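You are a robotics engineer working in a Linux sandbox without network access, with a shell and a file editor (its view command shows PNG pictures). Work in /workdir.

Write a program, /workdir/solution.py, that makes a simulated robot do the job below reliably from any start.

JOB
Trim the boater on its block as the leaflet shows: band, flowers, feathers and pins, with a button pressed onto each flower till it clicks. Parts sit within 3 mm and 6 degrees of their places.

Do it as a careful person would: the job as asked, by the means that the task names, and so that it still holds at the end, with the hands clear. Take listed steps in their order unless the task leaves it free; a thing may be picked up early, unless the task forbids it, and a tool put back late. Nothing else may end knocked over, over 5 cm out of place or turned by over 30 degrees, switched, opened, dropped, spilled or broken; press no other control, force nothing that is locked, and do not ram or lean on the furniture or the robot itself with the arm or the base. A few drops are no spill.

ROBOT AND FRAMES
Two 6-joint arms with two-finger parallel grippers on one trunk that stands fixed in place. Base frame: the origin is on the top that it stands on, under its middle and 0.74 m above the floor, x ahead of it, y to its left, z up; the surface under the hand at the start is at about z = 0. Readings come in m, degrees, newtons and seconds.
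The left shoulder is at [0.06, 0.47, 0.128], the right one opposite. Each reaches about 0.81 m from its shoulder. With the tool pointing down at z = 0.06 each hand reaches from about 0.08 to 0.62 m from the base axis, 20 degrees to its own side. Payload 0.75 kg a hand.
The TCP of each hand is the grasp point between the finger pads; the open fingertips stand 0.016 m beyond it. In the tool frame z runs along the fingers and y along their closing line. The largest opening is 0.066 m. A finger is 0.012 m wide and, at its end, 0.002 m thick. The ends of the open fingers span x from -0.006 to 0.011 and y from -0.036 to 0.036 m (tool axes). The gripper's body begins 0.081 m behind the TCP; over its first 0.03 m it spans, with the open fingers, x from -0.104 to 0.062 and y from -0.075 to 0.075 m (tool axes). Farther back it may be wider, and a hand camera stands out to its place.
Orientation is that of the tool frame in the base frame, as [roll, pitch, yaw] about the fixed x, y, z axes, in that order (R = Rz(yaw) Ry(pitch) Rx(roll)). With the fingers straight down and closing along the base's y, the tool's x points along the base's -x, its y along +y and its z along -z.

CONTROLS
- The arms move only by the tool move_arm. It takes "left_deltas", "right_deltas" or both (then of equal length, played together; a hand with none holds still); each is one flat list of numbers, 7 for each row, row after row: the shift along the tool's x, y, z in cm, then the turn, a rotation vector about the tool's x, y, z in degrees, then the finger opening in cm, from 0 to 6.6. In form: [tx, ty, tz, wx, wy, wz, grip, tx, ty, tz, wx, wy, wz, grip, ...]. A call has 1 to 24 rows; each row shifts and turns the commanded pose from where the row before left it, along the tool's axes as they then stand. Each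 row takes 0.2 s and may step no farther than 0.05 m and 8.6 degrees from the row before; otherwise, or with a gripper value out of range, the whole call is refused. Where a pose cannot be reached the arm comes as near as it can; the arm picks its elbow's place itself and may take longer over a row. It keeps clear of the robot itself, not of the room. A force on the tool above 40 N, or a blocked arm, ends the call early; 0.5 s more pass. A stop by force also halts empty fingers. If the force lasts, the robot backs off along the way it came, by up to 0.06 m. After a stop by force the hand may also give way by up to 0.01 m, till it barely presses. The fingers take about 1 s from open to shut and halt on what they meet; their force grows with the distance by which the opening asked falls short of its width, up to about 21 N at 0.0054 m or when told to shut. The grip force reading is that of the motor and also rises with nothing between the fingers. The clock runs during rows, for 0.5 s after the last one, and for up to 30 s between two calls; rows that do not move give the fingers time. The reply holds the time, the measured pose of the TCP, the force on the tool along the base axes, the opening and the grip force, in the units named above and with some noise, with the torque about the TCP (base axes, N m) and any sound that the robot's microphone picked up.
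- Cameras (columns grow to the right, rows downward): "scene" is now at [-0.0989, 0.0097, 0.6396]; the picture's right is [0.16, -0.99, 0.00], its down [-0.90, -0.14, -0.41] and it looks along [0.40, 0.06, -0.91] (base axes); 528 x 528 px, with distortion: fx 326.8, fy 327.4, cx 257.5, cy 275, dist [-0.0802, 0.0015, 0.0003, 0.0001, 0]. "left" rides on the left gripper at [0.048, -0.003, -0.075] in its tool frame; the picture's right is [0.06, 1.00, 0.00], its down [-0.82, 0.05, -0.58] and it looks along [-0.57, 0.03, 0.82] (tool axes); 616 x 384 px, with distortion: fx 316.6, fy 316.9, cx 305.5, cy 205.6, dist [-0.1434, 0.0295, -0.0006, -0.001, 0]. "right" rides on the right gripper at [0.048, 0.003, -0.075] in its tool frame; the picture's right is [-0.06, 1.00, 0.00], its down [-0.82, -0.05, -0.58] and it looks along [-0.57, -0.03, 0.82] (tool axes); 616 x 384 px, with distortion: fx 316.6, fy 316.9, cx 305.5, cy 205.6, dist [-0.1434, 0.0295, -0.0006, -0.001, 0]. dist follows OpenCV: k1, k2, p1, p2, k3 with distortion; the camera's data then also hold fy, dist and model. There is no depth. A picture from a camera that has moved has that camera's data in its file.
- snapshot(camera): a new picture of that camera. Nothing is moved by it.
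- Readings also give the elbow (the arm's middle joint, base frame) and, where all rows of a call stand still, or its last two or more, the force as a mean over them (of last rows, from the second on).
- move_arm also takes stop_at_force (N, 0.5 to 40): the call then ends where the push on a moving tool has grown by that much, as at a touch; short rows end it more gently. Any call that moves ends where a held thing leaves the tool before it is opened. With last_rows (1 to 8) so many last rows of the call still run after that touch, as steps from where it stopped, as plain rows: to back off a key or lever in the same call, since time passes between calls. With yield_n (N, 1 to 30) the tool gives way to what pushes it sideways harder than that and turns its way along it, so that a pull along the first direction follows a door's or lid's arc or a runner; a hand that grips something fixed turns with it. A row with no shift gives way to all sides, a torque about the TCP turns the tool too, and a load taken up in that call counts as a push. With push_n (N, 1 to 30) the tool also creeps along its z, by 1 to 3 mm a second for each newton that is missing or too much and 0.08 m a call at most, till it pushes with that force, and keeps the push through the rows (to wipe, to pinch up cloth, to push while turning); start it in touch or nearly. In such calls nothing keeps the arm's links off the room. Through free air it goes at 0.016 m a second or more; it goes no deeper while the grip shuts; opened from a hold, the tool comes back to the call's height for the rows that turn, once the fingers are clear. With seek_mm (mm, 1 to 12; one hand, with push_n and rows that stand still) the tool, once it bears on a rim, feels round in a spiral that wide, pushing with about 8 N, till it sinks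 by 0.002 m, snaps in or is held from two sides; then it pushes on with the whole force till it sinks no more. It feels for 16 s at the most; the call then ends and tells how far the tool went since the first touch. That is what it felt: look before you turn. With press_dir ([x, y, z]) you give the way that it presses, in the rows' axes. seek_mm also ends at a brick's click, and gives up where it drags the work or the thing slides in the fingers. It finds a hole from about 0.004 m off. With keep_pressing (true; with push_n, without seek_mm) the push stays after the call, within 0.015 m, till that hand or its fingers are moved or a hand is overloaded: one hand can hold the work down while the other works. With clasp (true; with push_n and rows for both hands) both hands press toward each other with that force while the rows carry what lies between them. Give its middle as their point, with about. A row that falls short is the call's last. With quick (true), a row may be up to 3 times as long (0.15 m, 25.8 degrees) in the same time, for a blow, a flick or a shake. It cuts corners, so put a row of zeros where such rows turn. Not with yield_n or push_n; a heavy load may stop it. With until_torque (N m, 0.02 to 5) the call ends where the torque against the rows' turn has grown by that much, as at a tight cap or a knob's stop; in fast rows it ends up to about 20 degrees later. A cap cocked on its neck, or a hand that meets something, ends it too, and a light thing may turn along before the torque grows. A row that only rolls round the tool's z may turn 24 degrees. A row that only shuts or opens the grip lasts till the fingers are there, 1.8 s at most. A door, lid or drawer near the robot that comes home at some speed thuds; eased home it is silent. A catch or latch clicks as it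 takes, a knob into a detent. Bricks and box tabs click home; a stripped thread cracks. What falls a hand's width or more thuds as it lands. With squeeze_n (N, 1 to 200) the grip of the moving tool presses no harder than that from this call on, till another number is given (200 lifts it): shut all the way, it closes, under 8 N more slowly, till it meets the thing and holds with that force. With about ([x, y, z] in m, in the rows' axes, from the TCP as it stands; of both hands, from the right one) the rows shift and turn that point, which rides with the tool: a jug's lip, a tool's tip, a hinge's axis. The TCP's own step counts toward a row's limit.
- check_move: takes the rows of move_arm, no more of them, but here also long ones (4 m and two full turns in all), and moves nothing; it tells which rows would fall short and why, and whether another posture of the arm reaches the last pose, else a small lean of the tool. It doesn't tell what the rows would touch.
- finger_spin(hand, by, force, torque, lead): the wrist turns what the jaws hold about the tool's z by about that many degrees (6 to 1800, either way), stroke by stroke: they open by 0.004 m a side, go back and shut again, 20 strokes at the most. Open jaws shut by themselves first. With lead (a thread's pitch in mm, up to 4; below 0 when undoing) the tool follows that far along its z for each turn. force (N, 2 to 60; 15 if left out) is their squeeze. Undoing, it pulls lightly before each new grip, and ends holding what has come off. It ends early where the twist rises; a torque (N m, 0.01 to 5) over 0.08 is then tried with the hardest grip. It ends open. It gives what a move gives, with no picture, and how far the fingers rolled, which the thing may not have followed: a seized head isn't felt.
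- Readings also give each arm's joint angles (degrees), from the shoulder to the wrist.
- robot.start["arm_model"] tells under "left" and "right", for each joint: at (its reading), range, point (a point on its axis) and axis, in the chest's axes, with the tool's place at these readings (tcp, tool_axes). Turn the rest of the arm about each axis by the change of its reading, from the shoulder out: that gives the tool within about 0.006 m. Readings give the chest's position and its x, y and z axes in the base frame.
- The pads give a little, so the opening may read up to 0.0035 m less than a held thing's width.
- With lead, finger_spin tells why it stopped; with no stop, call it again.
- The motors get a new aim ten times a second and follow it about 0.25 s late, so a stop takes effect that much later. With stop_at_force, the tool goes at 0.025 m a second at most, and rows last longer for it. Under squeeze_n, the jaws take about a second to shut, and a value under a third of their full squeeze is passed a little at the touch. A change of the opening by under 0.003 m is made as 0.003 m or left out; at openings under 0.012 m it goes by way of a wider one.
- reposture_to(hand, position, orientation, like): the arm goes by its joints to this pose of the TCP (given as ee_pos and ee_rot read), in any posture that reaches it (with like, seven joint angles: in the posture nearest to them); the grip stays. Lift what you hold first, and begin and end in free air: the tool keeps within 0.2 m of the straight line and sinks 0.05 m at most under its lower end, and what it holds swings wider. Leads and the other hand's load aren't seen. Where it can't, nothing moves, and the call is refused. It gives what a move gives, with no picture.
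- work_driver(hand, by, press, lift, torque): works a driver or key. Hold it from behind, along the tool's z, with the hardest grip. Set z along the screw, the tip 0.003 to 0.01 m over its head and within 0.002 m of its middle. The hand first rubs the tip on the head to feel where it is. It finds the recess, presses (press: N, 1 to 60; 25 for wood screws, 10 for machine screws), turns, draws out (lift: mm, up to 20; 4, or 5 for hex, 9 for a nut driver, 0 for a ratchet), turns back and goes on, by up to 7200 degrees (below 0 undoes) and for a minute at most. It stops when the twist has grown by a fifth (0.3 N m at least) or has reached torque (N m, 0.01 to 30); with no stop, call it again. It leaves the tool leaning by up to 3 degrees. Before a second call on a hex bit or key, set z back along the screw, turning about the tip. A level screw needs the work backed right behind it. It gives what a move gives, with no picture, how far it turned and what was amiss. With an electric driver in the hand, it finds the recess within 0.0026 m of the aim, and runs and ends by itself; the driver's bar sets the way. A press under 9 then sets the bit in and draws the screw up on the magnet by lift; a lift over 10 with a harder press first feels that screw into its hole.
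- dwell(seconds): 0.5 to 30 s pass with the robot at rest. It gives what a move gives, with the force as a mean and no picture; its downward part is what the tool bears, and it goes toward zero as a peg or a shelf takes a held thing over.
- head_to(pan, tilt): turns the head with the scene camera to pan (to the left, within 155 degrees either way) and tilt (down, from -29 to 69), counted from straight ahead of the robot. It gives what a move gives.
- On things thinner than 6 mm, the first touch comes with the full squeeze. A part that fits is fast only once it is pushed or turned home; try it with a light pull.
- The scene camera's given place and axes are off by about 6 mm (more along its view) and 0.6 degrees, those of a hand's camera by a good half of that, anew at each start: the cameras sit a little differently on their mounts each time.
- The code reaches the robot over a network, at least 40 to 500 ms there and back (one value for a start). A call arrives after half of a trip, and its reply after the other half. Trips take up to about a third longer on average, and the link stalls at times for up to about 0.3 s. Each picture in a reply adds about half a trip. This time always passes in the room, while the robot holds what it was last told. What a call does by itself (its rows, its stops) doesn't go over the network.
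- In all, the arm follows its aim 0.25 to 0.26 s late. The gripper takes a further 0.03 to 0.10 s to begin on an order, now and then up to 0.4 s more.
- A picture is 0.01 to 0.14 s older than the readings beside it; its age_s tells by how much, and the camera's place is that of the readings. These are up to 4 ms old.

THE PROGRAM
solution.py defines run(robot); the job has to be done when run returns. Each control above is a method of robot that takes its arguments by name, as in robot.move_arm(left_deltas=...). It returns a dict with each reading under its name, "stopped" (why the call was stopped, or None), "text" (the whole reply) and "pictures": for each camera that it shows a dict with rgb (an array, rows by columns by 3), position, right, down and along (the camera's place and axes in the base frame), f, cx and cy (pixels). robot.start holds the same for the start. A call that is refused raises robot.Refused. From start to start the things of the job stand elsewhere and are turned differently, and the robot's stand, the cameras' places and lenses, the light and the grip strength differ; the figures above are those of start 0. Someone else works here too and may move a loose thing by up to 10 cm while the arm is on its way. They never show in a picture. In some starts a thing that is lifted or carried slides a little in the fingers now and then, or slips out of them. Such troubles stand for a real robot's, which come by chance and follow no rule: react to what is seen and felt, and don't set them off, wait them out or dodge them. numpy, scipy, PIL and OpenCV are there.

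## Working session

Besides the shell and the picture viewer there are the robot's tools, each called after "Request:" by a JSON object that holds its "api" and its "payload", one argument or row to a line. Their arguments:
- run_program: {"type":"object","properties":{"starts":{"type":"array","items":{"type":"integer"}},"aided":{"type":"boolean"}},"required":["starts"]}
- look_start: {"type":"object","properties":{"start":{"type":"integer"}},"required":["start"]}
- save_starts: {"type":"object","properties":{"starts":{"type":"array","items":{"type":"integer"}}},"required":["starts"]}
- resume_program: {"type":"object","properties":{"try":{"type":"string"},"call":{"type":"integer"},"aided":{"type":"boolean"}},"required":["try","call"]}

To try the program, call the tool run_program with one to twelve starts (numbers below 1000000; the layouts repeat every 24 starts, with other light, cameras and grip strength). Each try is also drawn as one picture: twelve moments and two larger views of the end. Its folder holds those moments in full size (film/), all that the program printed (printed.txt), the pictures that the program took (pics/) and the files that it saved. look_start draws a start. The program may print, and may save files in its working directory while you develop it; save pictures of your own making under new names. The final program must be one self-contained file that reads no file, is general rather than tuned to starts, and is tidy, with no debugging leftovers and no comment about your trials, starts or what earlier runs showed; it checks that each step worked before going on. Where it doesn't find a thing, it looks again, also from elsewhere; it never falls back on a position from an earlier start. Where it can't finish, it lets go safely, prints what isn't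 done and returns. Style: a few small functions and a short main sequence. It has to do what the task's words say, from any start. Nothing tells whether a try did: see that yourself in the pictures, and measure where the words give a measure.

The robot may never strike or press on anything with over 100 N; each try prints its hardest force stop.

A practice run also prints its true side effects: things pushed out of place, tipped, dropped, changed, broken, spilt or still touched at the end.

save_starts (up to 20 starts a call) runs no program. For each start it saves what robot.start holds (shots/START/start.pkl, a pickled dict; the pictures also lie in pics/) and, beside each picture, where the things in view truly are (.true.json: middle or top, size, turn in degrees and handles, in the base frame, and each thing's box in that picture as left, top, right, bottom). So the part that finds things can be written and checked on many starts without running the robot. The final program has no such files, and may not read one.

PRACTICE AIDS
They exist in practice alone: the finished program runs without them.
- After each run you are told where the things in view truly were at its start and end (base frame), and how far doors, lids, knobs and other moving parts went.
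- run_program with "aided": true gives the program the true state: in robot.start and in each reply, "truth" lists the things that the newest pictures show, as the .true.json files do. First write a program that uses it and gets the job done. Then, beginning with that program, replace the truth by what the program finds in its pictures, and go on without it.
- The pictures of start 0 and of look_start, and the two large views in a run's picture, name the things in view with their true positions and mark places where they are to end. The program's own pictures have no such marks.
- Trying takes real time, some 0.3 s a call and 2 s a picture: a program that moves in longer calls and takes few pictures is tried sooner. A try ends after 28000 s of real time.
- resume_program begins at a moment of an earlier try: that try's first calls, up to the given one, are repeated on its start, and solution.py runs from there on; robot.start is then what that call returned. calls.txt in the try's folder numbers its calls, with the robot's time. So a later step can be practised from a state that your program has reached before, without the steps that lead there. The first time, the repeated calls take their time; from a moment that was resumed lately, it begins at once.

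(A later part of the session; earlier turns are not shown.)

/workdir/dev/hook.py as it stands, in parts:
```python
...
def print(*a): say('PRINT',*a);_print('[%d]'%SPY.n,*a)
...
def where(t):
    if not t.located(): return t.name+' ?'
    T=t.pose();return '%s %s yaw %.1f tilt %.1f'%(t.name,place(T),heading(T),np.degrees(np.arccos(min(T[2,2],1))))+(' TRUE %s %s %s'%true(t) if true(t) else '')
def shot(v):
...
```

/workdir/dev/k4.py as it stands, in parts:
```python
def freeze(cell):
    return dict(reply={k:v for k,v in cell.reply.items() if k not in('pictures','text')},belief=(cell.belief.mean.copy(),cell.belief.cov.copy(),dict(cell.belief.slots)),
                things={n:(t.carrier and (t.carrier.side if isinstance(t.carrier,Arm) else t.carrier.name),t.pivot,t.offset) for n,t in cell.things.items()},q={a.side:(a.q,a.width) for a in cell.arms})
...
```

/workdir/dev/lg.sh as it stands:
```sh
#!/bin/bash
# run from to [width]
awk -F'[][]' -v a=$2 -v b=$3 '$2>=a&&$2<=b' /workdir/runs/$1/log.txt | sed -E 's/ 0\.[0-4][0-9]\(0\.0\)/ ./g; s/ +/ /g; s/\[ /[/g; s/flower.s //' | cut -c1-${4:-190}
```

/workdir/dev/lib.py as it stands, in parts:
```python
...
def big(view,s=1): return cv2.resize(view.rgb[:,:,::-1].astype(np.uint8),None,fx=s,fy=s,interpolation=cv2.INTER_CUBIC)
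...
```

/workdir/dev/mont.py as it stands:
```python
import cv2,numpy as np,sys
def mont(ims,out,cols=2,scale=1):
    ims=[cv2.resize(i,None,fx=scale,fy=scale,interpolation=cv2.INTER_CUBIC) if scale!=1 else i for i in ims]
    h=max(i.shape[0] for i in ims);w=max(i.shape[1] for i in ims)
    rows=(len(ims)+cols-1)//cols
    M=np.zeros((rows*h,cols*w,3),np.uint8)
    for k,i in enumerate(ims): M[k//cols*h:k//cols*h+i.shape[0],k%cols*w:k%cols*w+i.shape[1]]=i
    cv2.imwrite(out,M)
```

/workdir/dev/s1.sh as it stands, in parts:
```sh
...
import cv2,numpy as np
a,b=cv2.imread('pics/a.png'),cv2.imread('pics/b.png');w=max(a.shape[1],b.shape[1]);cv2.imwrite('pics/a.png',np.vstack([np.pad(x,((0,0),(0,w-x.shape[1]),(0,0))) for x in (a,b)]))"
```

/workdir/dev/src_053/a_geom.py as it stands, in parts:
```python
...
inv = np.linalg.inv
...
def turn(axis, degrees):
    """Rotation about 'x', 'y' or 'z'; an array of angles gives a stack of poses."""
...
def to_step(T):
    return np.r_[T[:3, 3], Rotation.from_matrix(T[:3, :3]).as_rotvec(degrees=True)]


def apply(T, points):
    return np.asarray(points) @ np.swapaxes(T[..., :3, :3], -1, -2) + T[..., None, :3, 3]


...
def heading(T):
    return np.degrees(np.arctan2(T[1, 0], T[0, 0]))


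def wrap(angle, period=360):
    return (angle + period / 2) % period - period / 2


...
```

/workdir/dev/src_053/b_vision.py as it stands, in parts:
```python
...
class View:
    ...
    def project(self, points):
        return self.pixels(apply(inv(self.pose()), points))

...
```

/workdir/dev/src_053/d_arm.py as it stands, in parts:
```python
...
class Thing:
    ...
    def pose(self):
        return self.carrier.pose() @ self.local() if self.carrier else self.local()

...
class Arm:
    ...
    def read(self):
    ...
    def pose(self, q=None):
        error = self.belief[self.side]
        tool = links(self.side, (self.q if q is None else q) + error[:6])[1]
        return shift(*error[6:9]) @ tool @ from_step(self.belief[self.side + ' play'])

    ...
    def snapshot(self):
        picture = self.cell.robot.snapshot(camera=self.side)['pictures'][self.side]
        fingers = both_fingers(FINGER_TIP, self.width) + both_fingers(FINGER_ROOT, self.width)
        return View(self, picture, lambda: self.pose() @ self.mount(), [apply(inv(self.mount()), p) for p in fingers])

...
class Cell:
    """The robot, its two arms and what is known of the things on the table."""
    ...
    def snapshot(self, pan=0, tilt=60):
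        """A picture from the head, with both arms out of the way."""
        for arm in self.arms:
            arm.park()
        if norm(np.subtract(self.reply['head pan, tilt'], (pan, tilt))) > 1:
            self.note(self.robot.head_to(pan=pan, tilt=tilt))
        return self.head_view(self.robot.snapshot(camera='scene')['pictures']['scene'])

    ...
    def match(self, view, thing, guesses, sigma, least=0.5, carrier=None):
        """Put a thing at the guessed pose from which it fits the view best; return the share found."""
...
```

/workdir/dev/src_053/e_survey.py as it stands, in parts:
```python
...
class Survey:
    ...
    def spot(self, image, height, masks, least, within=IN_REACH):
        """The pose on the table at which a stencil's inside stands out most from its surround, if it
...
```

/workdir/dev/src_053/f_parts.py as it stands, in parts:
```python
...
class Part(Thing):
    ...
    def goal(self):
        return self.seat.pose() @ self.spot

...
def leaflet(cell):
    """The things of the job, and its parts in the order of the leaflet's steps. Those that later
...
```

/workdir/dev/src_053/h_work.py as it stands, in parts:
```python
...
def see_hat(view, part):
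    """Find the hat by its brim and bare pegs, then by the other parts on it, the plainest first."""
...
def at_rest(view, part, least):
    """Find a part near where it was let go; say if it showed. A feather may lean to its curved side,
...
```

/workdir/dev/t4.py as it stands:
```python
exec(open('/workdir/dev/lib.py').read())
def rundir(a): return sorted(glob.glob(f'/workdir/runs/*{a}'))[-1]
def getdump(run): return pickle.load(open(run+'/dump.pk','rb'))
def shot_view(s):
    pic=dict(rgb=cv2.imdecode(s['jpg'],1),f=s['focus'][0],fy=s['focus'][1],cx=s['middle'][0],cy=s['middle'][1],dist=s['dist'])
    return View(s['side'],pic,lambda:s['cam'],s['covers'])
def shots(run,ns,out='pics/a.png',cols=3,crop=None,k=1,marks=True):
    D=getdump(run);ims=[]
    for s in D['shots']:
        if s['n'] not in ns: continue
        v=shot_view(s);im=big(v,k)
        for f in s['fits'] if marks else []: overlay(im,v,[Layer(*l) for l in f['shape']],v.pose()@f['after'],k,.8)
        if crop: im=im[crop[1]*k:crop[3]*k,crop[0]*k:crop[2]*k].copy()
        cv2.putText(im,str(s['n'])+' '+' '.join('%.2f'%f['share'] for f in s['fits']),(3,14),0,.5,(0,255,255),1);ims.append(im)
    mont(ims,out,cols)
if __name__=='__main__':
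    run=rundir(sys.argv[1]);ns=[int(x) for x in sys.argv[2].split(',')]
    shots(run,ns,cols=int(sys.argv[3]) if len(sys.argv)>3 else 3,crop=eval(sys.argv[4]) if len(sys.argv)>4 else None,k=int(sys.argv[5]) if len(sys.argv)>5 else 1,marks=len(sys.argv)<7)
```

```bash
cd /workdir && bash dev/lg.sh 055_start342 92 134 190; echo; bash dev/lg.sh 055_start322 100 190 200 | grep -v -E "survey|descend"
```

```text
[95] rest 1.00(0.6) 0.98(0.4) band [343.1 -19.8 25.1] yaw -89.4 tilt 0.8 TRUE [342. -33. 38.] -90.0 0 off [-0.2 -0.4 -0. 0. -0.4 -0.1]
[95] let go hat [342. -30. 55.] -90.0 0 band [342. -33. 38.] -90.0 0
[98] survey hath(343,-19) holh? eas0(490,-207) eas1(672,273) eas2(502,-688) redf(196,-285) yelf(354,-263) pinf(180,14) bluf(418,-154) redb(370,-363) yelb(458,-378) pinb(155,-131) blub(281,-2
[100] survey hath(342,-20) holh(398,327) eas0(490,-207) eas1(669,274) eas2(504,-688) redf(195,-287) yelf(355,-265) pinf(178,12) bluf(418,-155) redb(154,-133) yelb(281,-202) pinb? blub?
[102] rest . . 1.00(4.3) 0.87(2.2) green feather [417.7 401. 29.3] yaw -102.8 tilt 0.8 TRUE [423. 390. 70.] -104.0 0 off [100.1 514.7 -16.1 0.1 1.3 -103.4]
[102] inspected green feather False
[102] GRIP green feather left 6 11.4
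[106] first l . . 0.76(2.2) 0.82(0.9) 0.64(0.4) green feather [416.5 400.7 29.2] yaw -109.1 tilt 0.6 TRUE [423. 390. 70.] -104.0 0
[106] GRIP green feather left 5 12.4
[108] first l . . 1.00(0.3) 0.86(1.0) 0.57(1.0) green feather [416.5 400.4 28.8] yaw -108.0 tilt 0.4 TRUE [423. 390. 70.] -104.0 0
[108] GRIP green feather left 5 12.3
[110] glance l . . 0.51(0.4) green feather [416.6 400.5 28.7] yaw -108.9 tilt 0.4 TRUE [423. 390. 70.] -104.0 0
[114] descend left -0.6 [0.8 0. 0.2 -0.1 0.4 0.1] [0.9, -0.6, 3.4]
[115] closed 3.0 [-0.5 0.5 2.1 0.3 0.3 0.1]
[117] hold l . . 0.51(0.4) green feather [416.7 401. 85.2] yaw -109.0 tilt 0.9 TRUE [423. 391. 126.] -110.0 1 | in hand [-0.5 0.5 2.1 0.3 0.3 0.1] w3.0
[117] meeting 15 8.6 [150. 0. 170.] 105.00000000000001
[121] hold l . . 0.51(0.4) green feather [149.1 1.1 166.1] yaw 104.9 tilt 0.9 TRUE [148. -7. 208.] 105.0 1 | in hand [-0.5 0.5 2.1 0.3 0.3 0.1] w3.0
[124] glance r . . . green feather [149.4 -0.2 166.9] yaw 104.9 tilt 0.8 TRUE [148. -8. 208.] 105.0 1
[125] glance r . . . green feather [149.4 -0.2 166.9] yaw 104.9 tilt 0.8 TRUE [148. -8. 208.] 105.0 1
[125] PRINT the right hand does not see the green feather; trying again
[128] meeting 15 8.1 [150. 0. 170.] 105.00000000000001
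[129] hold l . . . green feather [150.2 -0.1 168.5] yaw 105.0 tilt 0.9 TRUE [149. -8. 210.] 106.0 1 | in hand [-0.5 0.5 2.1 0.3 0.3 0.1] w3.0
[132] glance r . . . green feather [149.9 -0. 170. ] yaw 105.0 tilt 0.8 TRUE [149. -8. 212.] 106.0 1
[133] glance r . . . green feather [149.9 -0. 170. ] yaw 105.0 tilt 0.8 TRUE [149. -8. 212.] 106.0 1
[133] PRINT the right hand does not see the green feather; trying again

[106] closed 7.7 [-0. -0.3 1.1 0.5 0.6 -0.4]
[115] hold r 1.00(0.6) 0.79(2.7) 0.69(0.0) 0.65(0.0) 0.69(0.8) green feather [313.2 -72.8 107.1] yaw 0.5 tilt 0.4 TRUE [322. -73. 148.] 3.0 0 | in hand [0.1 -0.2 0.9 0.8 0.5 -0.4] w7.7
[120] hold r 0.96(0.3) 0.86(0.6) 0.79(2.1) green feather [313.8 -70.8 83.7] yaw 0.7 tilt 1.3 TRUE [322. -71. 125.] 2.0 1 | in hand [-0. -0.5 1.1 0.1 0.4 0.1] w7.7
[127] hold r 0.97(0.1) 0.89(0.1) 0.78(0.8) green feather [314.3 -69.9 76.1] yaw 0.8 tilt 1.3 TRUE [322. -70. 117.] 2.0 2 | in hand [0.1 -0.3 0.9 0.4 0.5 0.2] w7.7
[132] hold r 0.95(1.9) 0.61(2.0) 0.59(0.0) 0.63(0.0) 0.59(12.8) green feather [314.2 -71.1 61.2] yaw 1.2 tilt 0.7 TRUE [326. -86. 103.] 34.0 11 | in hand [0.1 -1.2 1.9 0.2 1.2 0.4] w7.0
[136] rest 1.00(0.7) 0.86(0.6) . green feather [316.1 -72.8 50.9] yaw 1.8 tilt 4.3 TRUE [320. -72. 93.] 48.0 5 off [0. 0. 0. -4.3 -0. 0. ]
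[136] let go hat [342. 20. 55.] -87.0 0 band [342. 14. 38.] -89.0 0
[138] rest 0.96(0.7) 0.91(0.5) . green feather [316.6 -73.1 50.7] yaw 1.7 tilt 0.0 TRUE [320. -72. 93.] 48.0 5 off [-0. 0. 0. 0. 0. -0.]
[140] rest 0.90(0.4) 0.88(0.5) 0.55(0.0) green feather [316. -73.5 50.9] yaw 1.6 tilt 0.1 TRUE [320. -72. 93.] 48.0 5 off [0. 0. 0. -0. 0. -0.]
[145] rest 1.00(1.1) 0.61(0.9) . green feather [315.8 -73.4 51. ] yaw 1.5 tilt 4.3 TRUE [320. -72. 93.] 48.0 5 off [0. 0. -0. -4.3 -0. 0. ]
[145] PRINT the green feather is not where it was; trying again
[149] patch 1 [368. -68. 25.]
[149] trace green feather [327.2 -69.3 18.4] yaw 1.5 tilt 4.3 TRUE [320. -72. 93.] 48.0 5
[157] patch 3 [366. -132. 30.]
[157] recognised 0.44 [308.1 -111.1 18. ] tilt 91
[157] PRINT the green feather is not where it was; trying again
[161] patch 1 [370. -76. 25.]
[161] trace green feather [347.7 -79.7 -6.6] yaw 1.5 tilt 4.3 TRUE [320. -72. 93.] 48.0 5
[171] patch 3 None
[171] recognised 0.00 [347.7 -79.7 -6.6] tilt 4
[171] PRINT the green feather is not where it was; trying again
[175] patch 1 None
[175] trace green feather ?
[177] patch 1 [386. -96. 25.]
[177] trace green feather [362.3 -96.9 -6.6] yaw 1.5 tilt 4.3 TRUE [315. -67. 93.] 30.0 5
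[187] patch 3 None
[187] recognised 0.00 [362.3 -96.9 -6.6] tilt 4
[187] PRINT the green feather is not where it was; trying again
```

```bash
cd /workdir && cat > dev/k5.py <<'E'
exec(open('/workdir/dev/lib.py').read())
class Fake:
    Refused=RuntimeError
    def __init__(s,start): s.start=start
def thaw(V):
    c=V['cell'];cell=Cell(Fake(c['reply']));leaflet(cell)
    cell.belief.mean,cell.belief.cov,cell.belief.slots=c['belief'][0].copy(),c['belief'][1].copy(),dict(c['belief'][2])
    arms={a.side:a for a in cell.arms}
    for n,(car,piv,off) in c['things'].items():
        t=cell[n];t.carrier,t.pivot,t.offset=car and (arms.get(car) or cell[car]),piv,off
    for s,(q,w) in c['q'].items(): arms[s].q,arms[s].width=q,w
    pic=dict(V['pic'],rgb=cv2.imdecode(V['png'],1));cell.robot.snapshot=lambda camera:{'pictures':{camera:pic}}
    return cell,arms[V['side']].snapshot(),cell[V['part']]
def load(run): return pickle.load(open(f'/workdir/runs/{run}/data.pk','rb'))
if __name__=='__main__':
    ims=[]
    for run,ks in (('055_start326',(0,1,2,3)),('055_start311',(3,4,5,6))):
        D,V=load(run)
        for k in ks:
            cell,view,part=thaw(V[k]);see_hat(view,part);at_rest(view,part,.3)
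            im=big(view,2);c=view.project([apply(part.goal(),[(0,0,50)])[0]])[0].astype(int)*2
            im=im[max(c[1]-170,0):c[1]+170,c[0]-170:c[0]+170].copy();cv2.putText(im,'%s %s %s'%(V[k]['tag'],part.name[0],V[k]['state'][int(part.name[0]=='p'),3:]),(3,14),0,.5,(0,255,255),1);ims.append(im)
    mont(ims,'pics/b.png',4)
E
python3 dev/k5.py; python3 dev/t4.py 055_start342 124,132 2; python3 - <<'E'
import pickle,numpy as np
np.set_printoptions(precision=1,suppress=True,linewidth=170)
for s in (326,311):
    D,V=pickle.load(open(f'/workdir/runs/055_start{s}/data.pk','rb'));print(s,len(V))
    for r in D: print('gp'[r['k']],'d',r['d'],'yaw',r['yaw'],'sq',r['sq'],'g',r.get('grip'),r.get('hand')[:3],*['%.0f/%.0f'%tuple(x[r['k'],3:]) for x in r['steps']],'| other',*['%.0f/%.0f'%tuple(x[1-r['k'],3:]) for x in r['steps'][::4]],'| band',*['%.0f'%(x[2,3]+90) for x in r['steps'][::4]])
E
```

```text
326 35
g d 0.0 yaw 6 sq 10 g 0 [ 0.6 -0.6  3.2] 5/0 5/0 5/0 5/4 6/1 | other 2/0 2/0 | band 0 0
p d 0.0 yaw 0 sq 3 g 0 [-0.7 -0.5  1.2] 2/0 -2/1 -2/1 -1/0 -1/0 | other 6/1 26/0 | band 0 2
g d 0.0 yaw -3 sq 3 g 0 [ 0.4 -0.5  2.6] 26/0 -4/2 -4/2 -4/5 -2/5 | other -1/0 -2/0 | band 2 2
p d 0.0 yaw -6 sq 10 g 0 [ 1.1 -1.1  2.4] -2/0 -10/1 -9/1 -8/4 -9/0 | other -2/5 -3/0 | band 2 2
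g d 0.0 yaw -6 sq 3 g 0 [ 0.3 -0.5  2. ] -3/0 -9/1 -9/1 -9/0 -9/0 | other -9/0 -9/4 | band 2 2
p d 0.0 yaw -3 sq 10 g 0 [ 0.2 -0.3  1.3] -9/4 -4/0 -4/1 -5/0 -5/0 | other -9/0 -9/0 | band 2 2
g d -3.0 yaw -3 sq 10 g 0 [ 0.1 -0.6  0.9] -9/0 -6/2 -6/2 -7/0 -5/0 | other -5/0 -5/0 | band 2 2
p d 0.0 yaw 0 sq 10 g 0 [-0.8 -0.  -0.1] -5/0 -1/1 -1/1 -1/0 -1/0 | other -5/0 -5/0 | band 2 2
g d -3.0 yaw 6 sq 3 g 0 [-0.5 -0.   1.6] -5/0 5/2 5/2 5/3 5/1 | other -1/0 -1/0 | band 2 2
p d 0.0 yaw 0 sq 10 g 0 [-0.7 -1.5  2.2] -1/0 2/1 1/0 0/0 0/0 | other 5/0 5/0 | band 2 2
g d 1.5 yaw -3 sq 10 g 0 [ 0.7 -1.   0.8] 5/0 -3/1 -3/1 0/5 4/5 | other 0/0 -17/0 | band 2 6
p d -3.0 yaw -3 sq 10 g 0 [-1.   0.1  1. ] -17/0 -1/3 -1/3 -2/0 -2/0 | other 4/5 4/5 | band 6 6
g d -1.5 yaw -6 sq 10 g 0 [-0.  -0.6  2.1] 4/5 -3/1 -3/1 -2/0 -2/0 | other -2/0 -2/0 | band 6 6
p d -1.5 yaw 0 sq 3 g 0 [ 0.8 -1.   1.6] -2/0 4/2 4/2 4/0 4/0 | other -2/0 -2/0 | band 6 5
311 42
g d 1.5 yaw 3 sq 3 g 0 [-1.2 -0.7  1.8] 4/5 3/2 3/2 3/5 1/5 | other 4/0 4/0 | band 3 3
p d -3.0 yaw -6 sq 10 g 0 [ 0.2 -0.3  1.2] 4/0 -5/2 -6/3 -6/0 -3/5 | other 4/5 7/0 | band 3 3
g d -3.0 yaw -3 sq 3 g 4 [-0.1  0.3  3.1] 7/0 -2/5 -2/5 -1/1 -3/1 | other -3/5 -3/0 | band 3 3
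p d -1.5 yaw -6 sq 3 g 4 [ 0.9 -0.2  1.4] -3/0 0/2 0/2 0/0 0/0 | other -3/1 -3/0 | band 3 3
g d -3.0 yaw 0 sq 3 g 4 [-0.3  0.3  0.9] -3/0 3/5 3/5 2/1 1/2 | other 0/0 0/0 | band 3 3
p d 0.0 yaw 6 sq 3 g 0 [0.2 0.3 1.6] 0/0 8/3 8/3 9/1 11/2 | other 1/0 1/0 | band 3 3
g d -1.5 yaw 3 sq 10 g 0 [-0.4 -0.5  0.6] 1/0 9/3 9/4 8/0 10/1 | other 11/0 11/0 | band 3 3
p d 0.0 yaw -6 sq 3 g 0 [-0.3 -1.2  2.8] 11/0 -14/3 -14/3 -14/0 -13/0 | other 10/0 10/0 | band 3 3
g d -3.0 yaw 3 sq 10 g 4 [-0.1 -0.4  1.4] 10/0 3/4 3/4 5/0 3/4 | other -13/0 -12/0 | band 3 3
p d 1.5 yaw 6 sq 3 g 0 [-0.4  0.1  0.8] -12/0 9/1 9/1 10/0 10/0 | other 3/5 4/0 | band 3 3
g d -1.5 yaw 6 sq 10 g 0 [ 0.1 -0.7  0.9] 4/0 8/3 9/3 8/0 9/1 | other 10/0 10/0 | band 3 3
p d -3.0 yaw 3 sq 10 g 0 [-1.  -0.5  0.6] 10/0 7/5 7/5 6/1 7/1 | other 9/1 9/0 | band 3 3
g d 0.0 yaw 0 sq 3 g 0 [-1.3  0.4  1.7] 9/0 -5/3 -5/3 -3/0 3/0 | other 7/0 7/0 | band 3 3
p d 0.0 yaw 0 sq 3 g 0 [0.7 0.4 1.1] 7/0 3/3 3/3 3/0 3/0 | other 3/0 3/0 | band 3 3
```

View /workdir/pics/a.png

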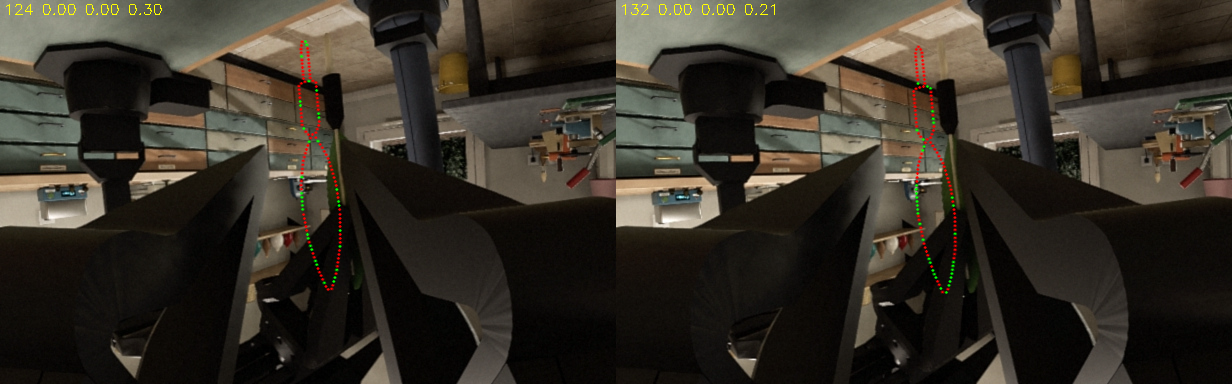

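View /workdir/pics/b.png

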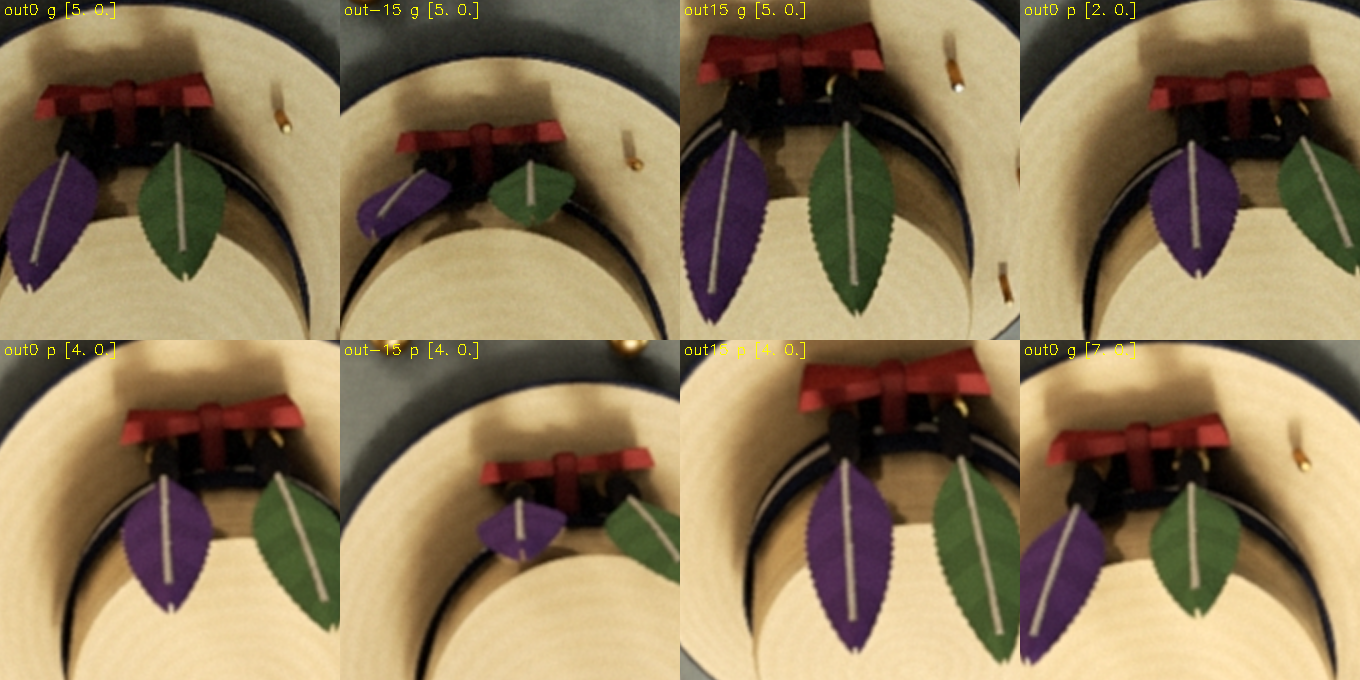

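```bash
cd /workdir && sed -n '/reach = min(reach, 2/,$p' src/b_vision.py; cat > dev/k6.py <<'E'
exec(open('/workdir/dev/k5.py').read().split("if __name__")[0])
import collections,multiprocessing as mp
def one(a):
    V,mode=a
    cell,view,part=thaw(V);see_hat(view,part)
    if mode=='old': ok=at_rest(view,part,.3)
    else: ok=MODES[mode](view,part)
    k=int(part.name[0]=='p');T=part.pose();off=to_step(inv(part.goal())@T)
    return V['tag'],mode,wrap(heading(T)-V['state'][k,3]),np.hypot(*off[3:5]),V['state'][k,4],heading(cell['band'].pose())-V['state'][2,3],wrap(V['state'][k,3]-V['state'][2,3]-90),off[5]
def wide(sig,syaw,yaws=(0,)):
    def f(view,part):
        G=np.array([part.spot@turn('z',y)@turn('x',l) for y in yaws for l in (0,-4.3)])
        return part.cell.match(view,part,G,(.7,.7,.3,sig,sig,syaw),.3,part.seat)
    return f
MODES={'w2.5':wide(2.5,10),'w1':wide(1,10)}
if __name__=='__main__':
    VS=[v for r in sys.argv[1:] for v in load(r)[1]]
    with mp.Pool(8) as p: out=p.map(one,[(v,m) for m in ['old',*MODES] for v in VS])
    R=collections.defaultdict(list)
    for o in out: R[o[:2]].append(o[2:])
    for k in sorted(R):
        a=np.array(R[k]);up=a[:,2]<2;g=abs(a[:,4])<15
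        print(k,len(a),'yaw err %.1f sd %.1f max %.1f'%(a[g,0].mean(),a[g,0].std(),abs(a[g,0]).max()),'slope %.2f'%np.polyfit(a[g,4],a[g,5],1)[0],'| tilt upright %.1f max %.1f leaning'%(a[up,1].mean(),a[up,1].max()),a[~up,1],'| band err %.1f sd %.1f'%(a[:,3].mean(),a[:,3].std()))
E
nproc; time OMP_NUM_THREADS=1 python3 dev/k6.py 055_start326 055_start311 054_start326 054_start311
```

```text
            reach = min(reach, 2 + 3 * np.sqrt((A @ spread * A).sum(1).max()))
            miss, strength = edge_offsets(view, edges, np.ceil(2 * reach) / 2)
            weight = np.clip(strength / 0.1 - 0.3, 0, 1) / (1 + (2 * miss / reach) ** 2) ** 2
            share = np.mean((strength > 0.05) & (abs(miss) < 1.2))
            W = np.diag(weight * min(1, 40 / len(miss)) / 0.4 ** 2)
            for number in set(edges.layers):    # blur makes a whole layer look a little fat or thin
                w = W @ (edges.layers == number)
                W = W - np.outer(w, w) / (w[edges.layers == number].sum() + 1 / 0.3 ** 2)
        gain = belief.cov @ J.T @ inv(np.eye(6) + A.T @ W @ A @ spread) @ A.T @ W
        belief.mean = prior + gain @ (miss + A @ J @ (belief.mean - prior))
    if share < least or not share:
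        belief.mean = prior
    else:
        cov = belief.cov - gain @ A @ J @ belief.cov
        belief.cov = (cov + cov.T) / 2
    return share


2
('out-15', 'old') 34 yaw err 1.1 sd 4.5 max 17.9 slope 0.68 | tilt upright 3.5 max 7.9 leaning [6.1 5.1 5.4 9.4 3.6 4.8 4. ] | band err -0.3 sd 1.3
('out-15', 'w1') 34 yaw err 1.9 sd 5.3 max 15.6 slope 0.68 | tilt upright 3.0 max 5.2 leaning [2.1 5.  4.5 7.5 3.1 4.9 2.3] | band err -0.4 sd 1.4
('out-15', 'w2.5') 34 yaw err 0.8 sd 5.6 max 17.4 slope 0.80 | tilt upright 3.1 max 6.5 leaning [6.6 4.8 5.1 9.2 3.8 5.1 4.9] | band err -0.3 sd 1.3
('out0', 'old') 42 yaw err 0.5 sd 3.9 max 10.1 slope 0.69 | tilt upright 1.9 max 4.9 leaning [4.4 7.7 6.  4.  5.6 6.  5.9 6.7] | band err -0.5 sd 1.5
('out0', 'w1') 42 yaw err -0.2 sd 6.2 max 26.3 slope 0.96 | tilt upright 1.9 max 4.7 leaning [3.  6.5 4.6 3.4 4.6 5.  4.  4.6] | band err -0.4 sd 1.4
('out0', 'w2.5') 42 yaw err 0.8 sd 5.3 max 19.6 slope 1.05 | tilt upright 2.0 max 6.2 leaning [3.9 7.5 5.8 4.1 5.7 5.8 5.9 5.4] | band err -0.4 sd 1.4
('out15', 'old') 41 yaw err 0.9 sd 2.5 max 5.6 slope 0.58 | tilt upright 2.0 max 4.8 leaning [4.3 5.3 4.5 4.3 2.2 4.2 4.4 6.6] | band err -0.4 sd 1.3
('out15', 'w1') 41 yaw err -0.4 sd 10.6 max 63.6 slope 1.03 | tilt upright 1.8 max 5.1 leaning [3.3 5.  3.5 5.  4.1 3.8 4.6 4. ] | band err -0.4 sd 1.3
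('out15', 'w2.5') 41 yaw err 1.1 sd 2.2 max 9.6 slope 0.92 | tilt upright 2.2 max 5.4 leaning [5.  7.1 4.8 4.8 5.8 5.1 4.4 5.6] | band err -0.4 sd 1.3
real	2m5.061s
user	4m4.372s
sys	0m2.096s
```

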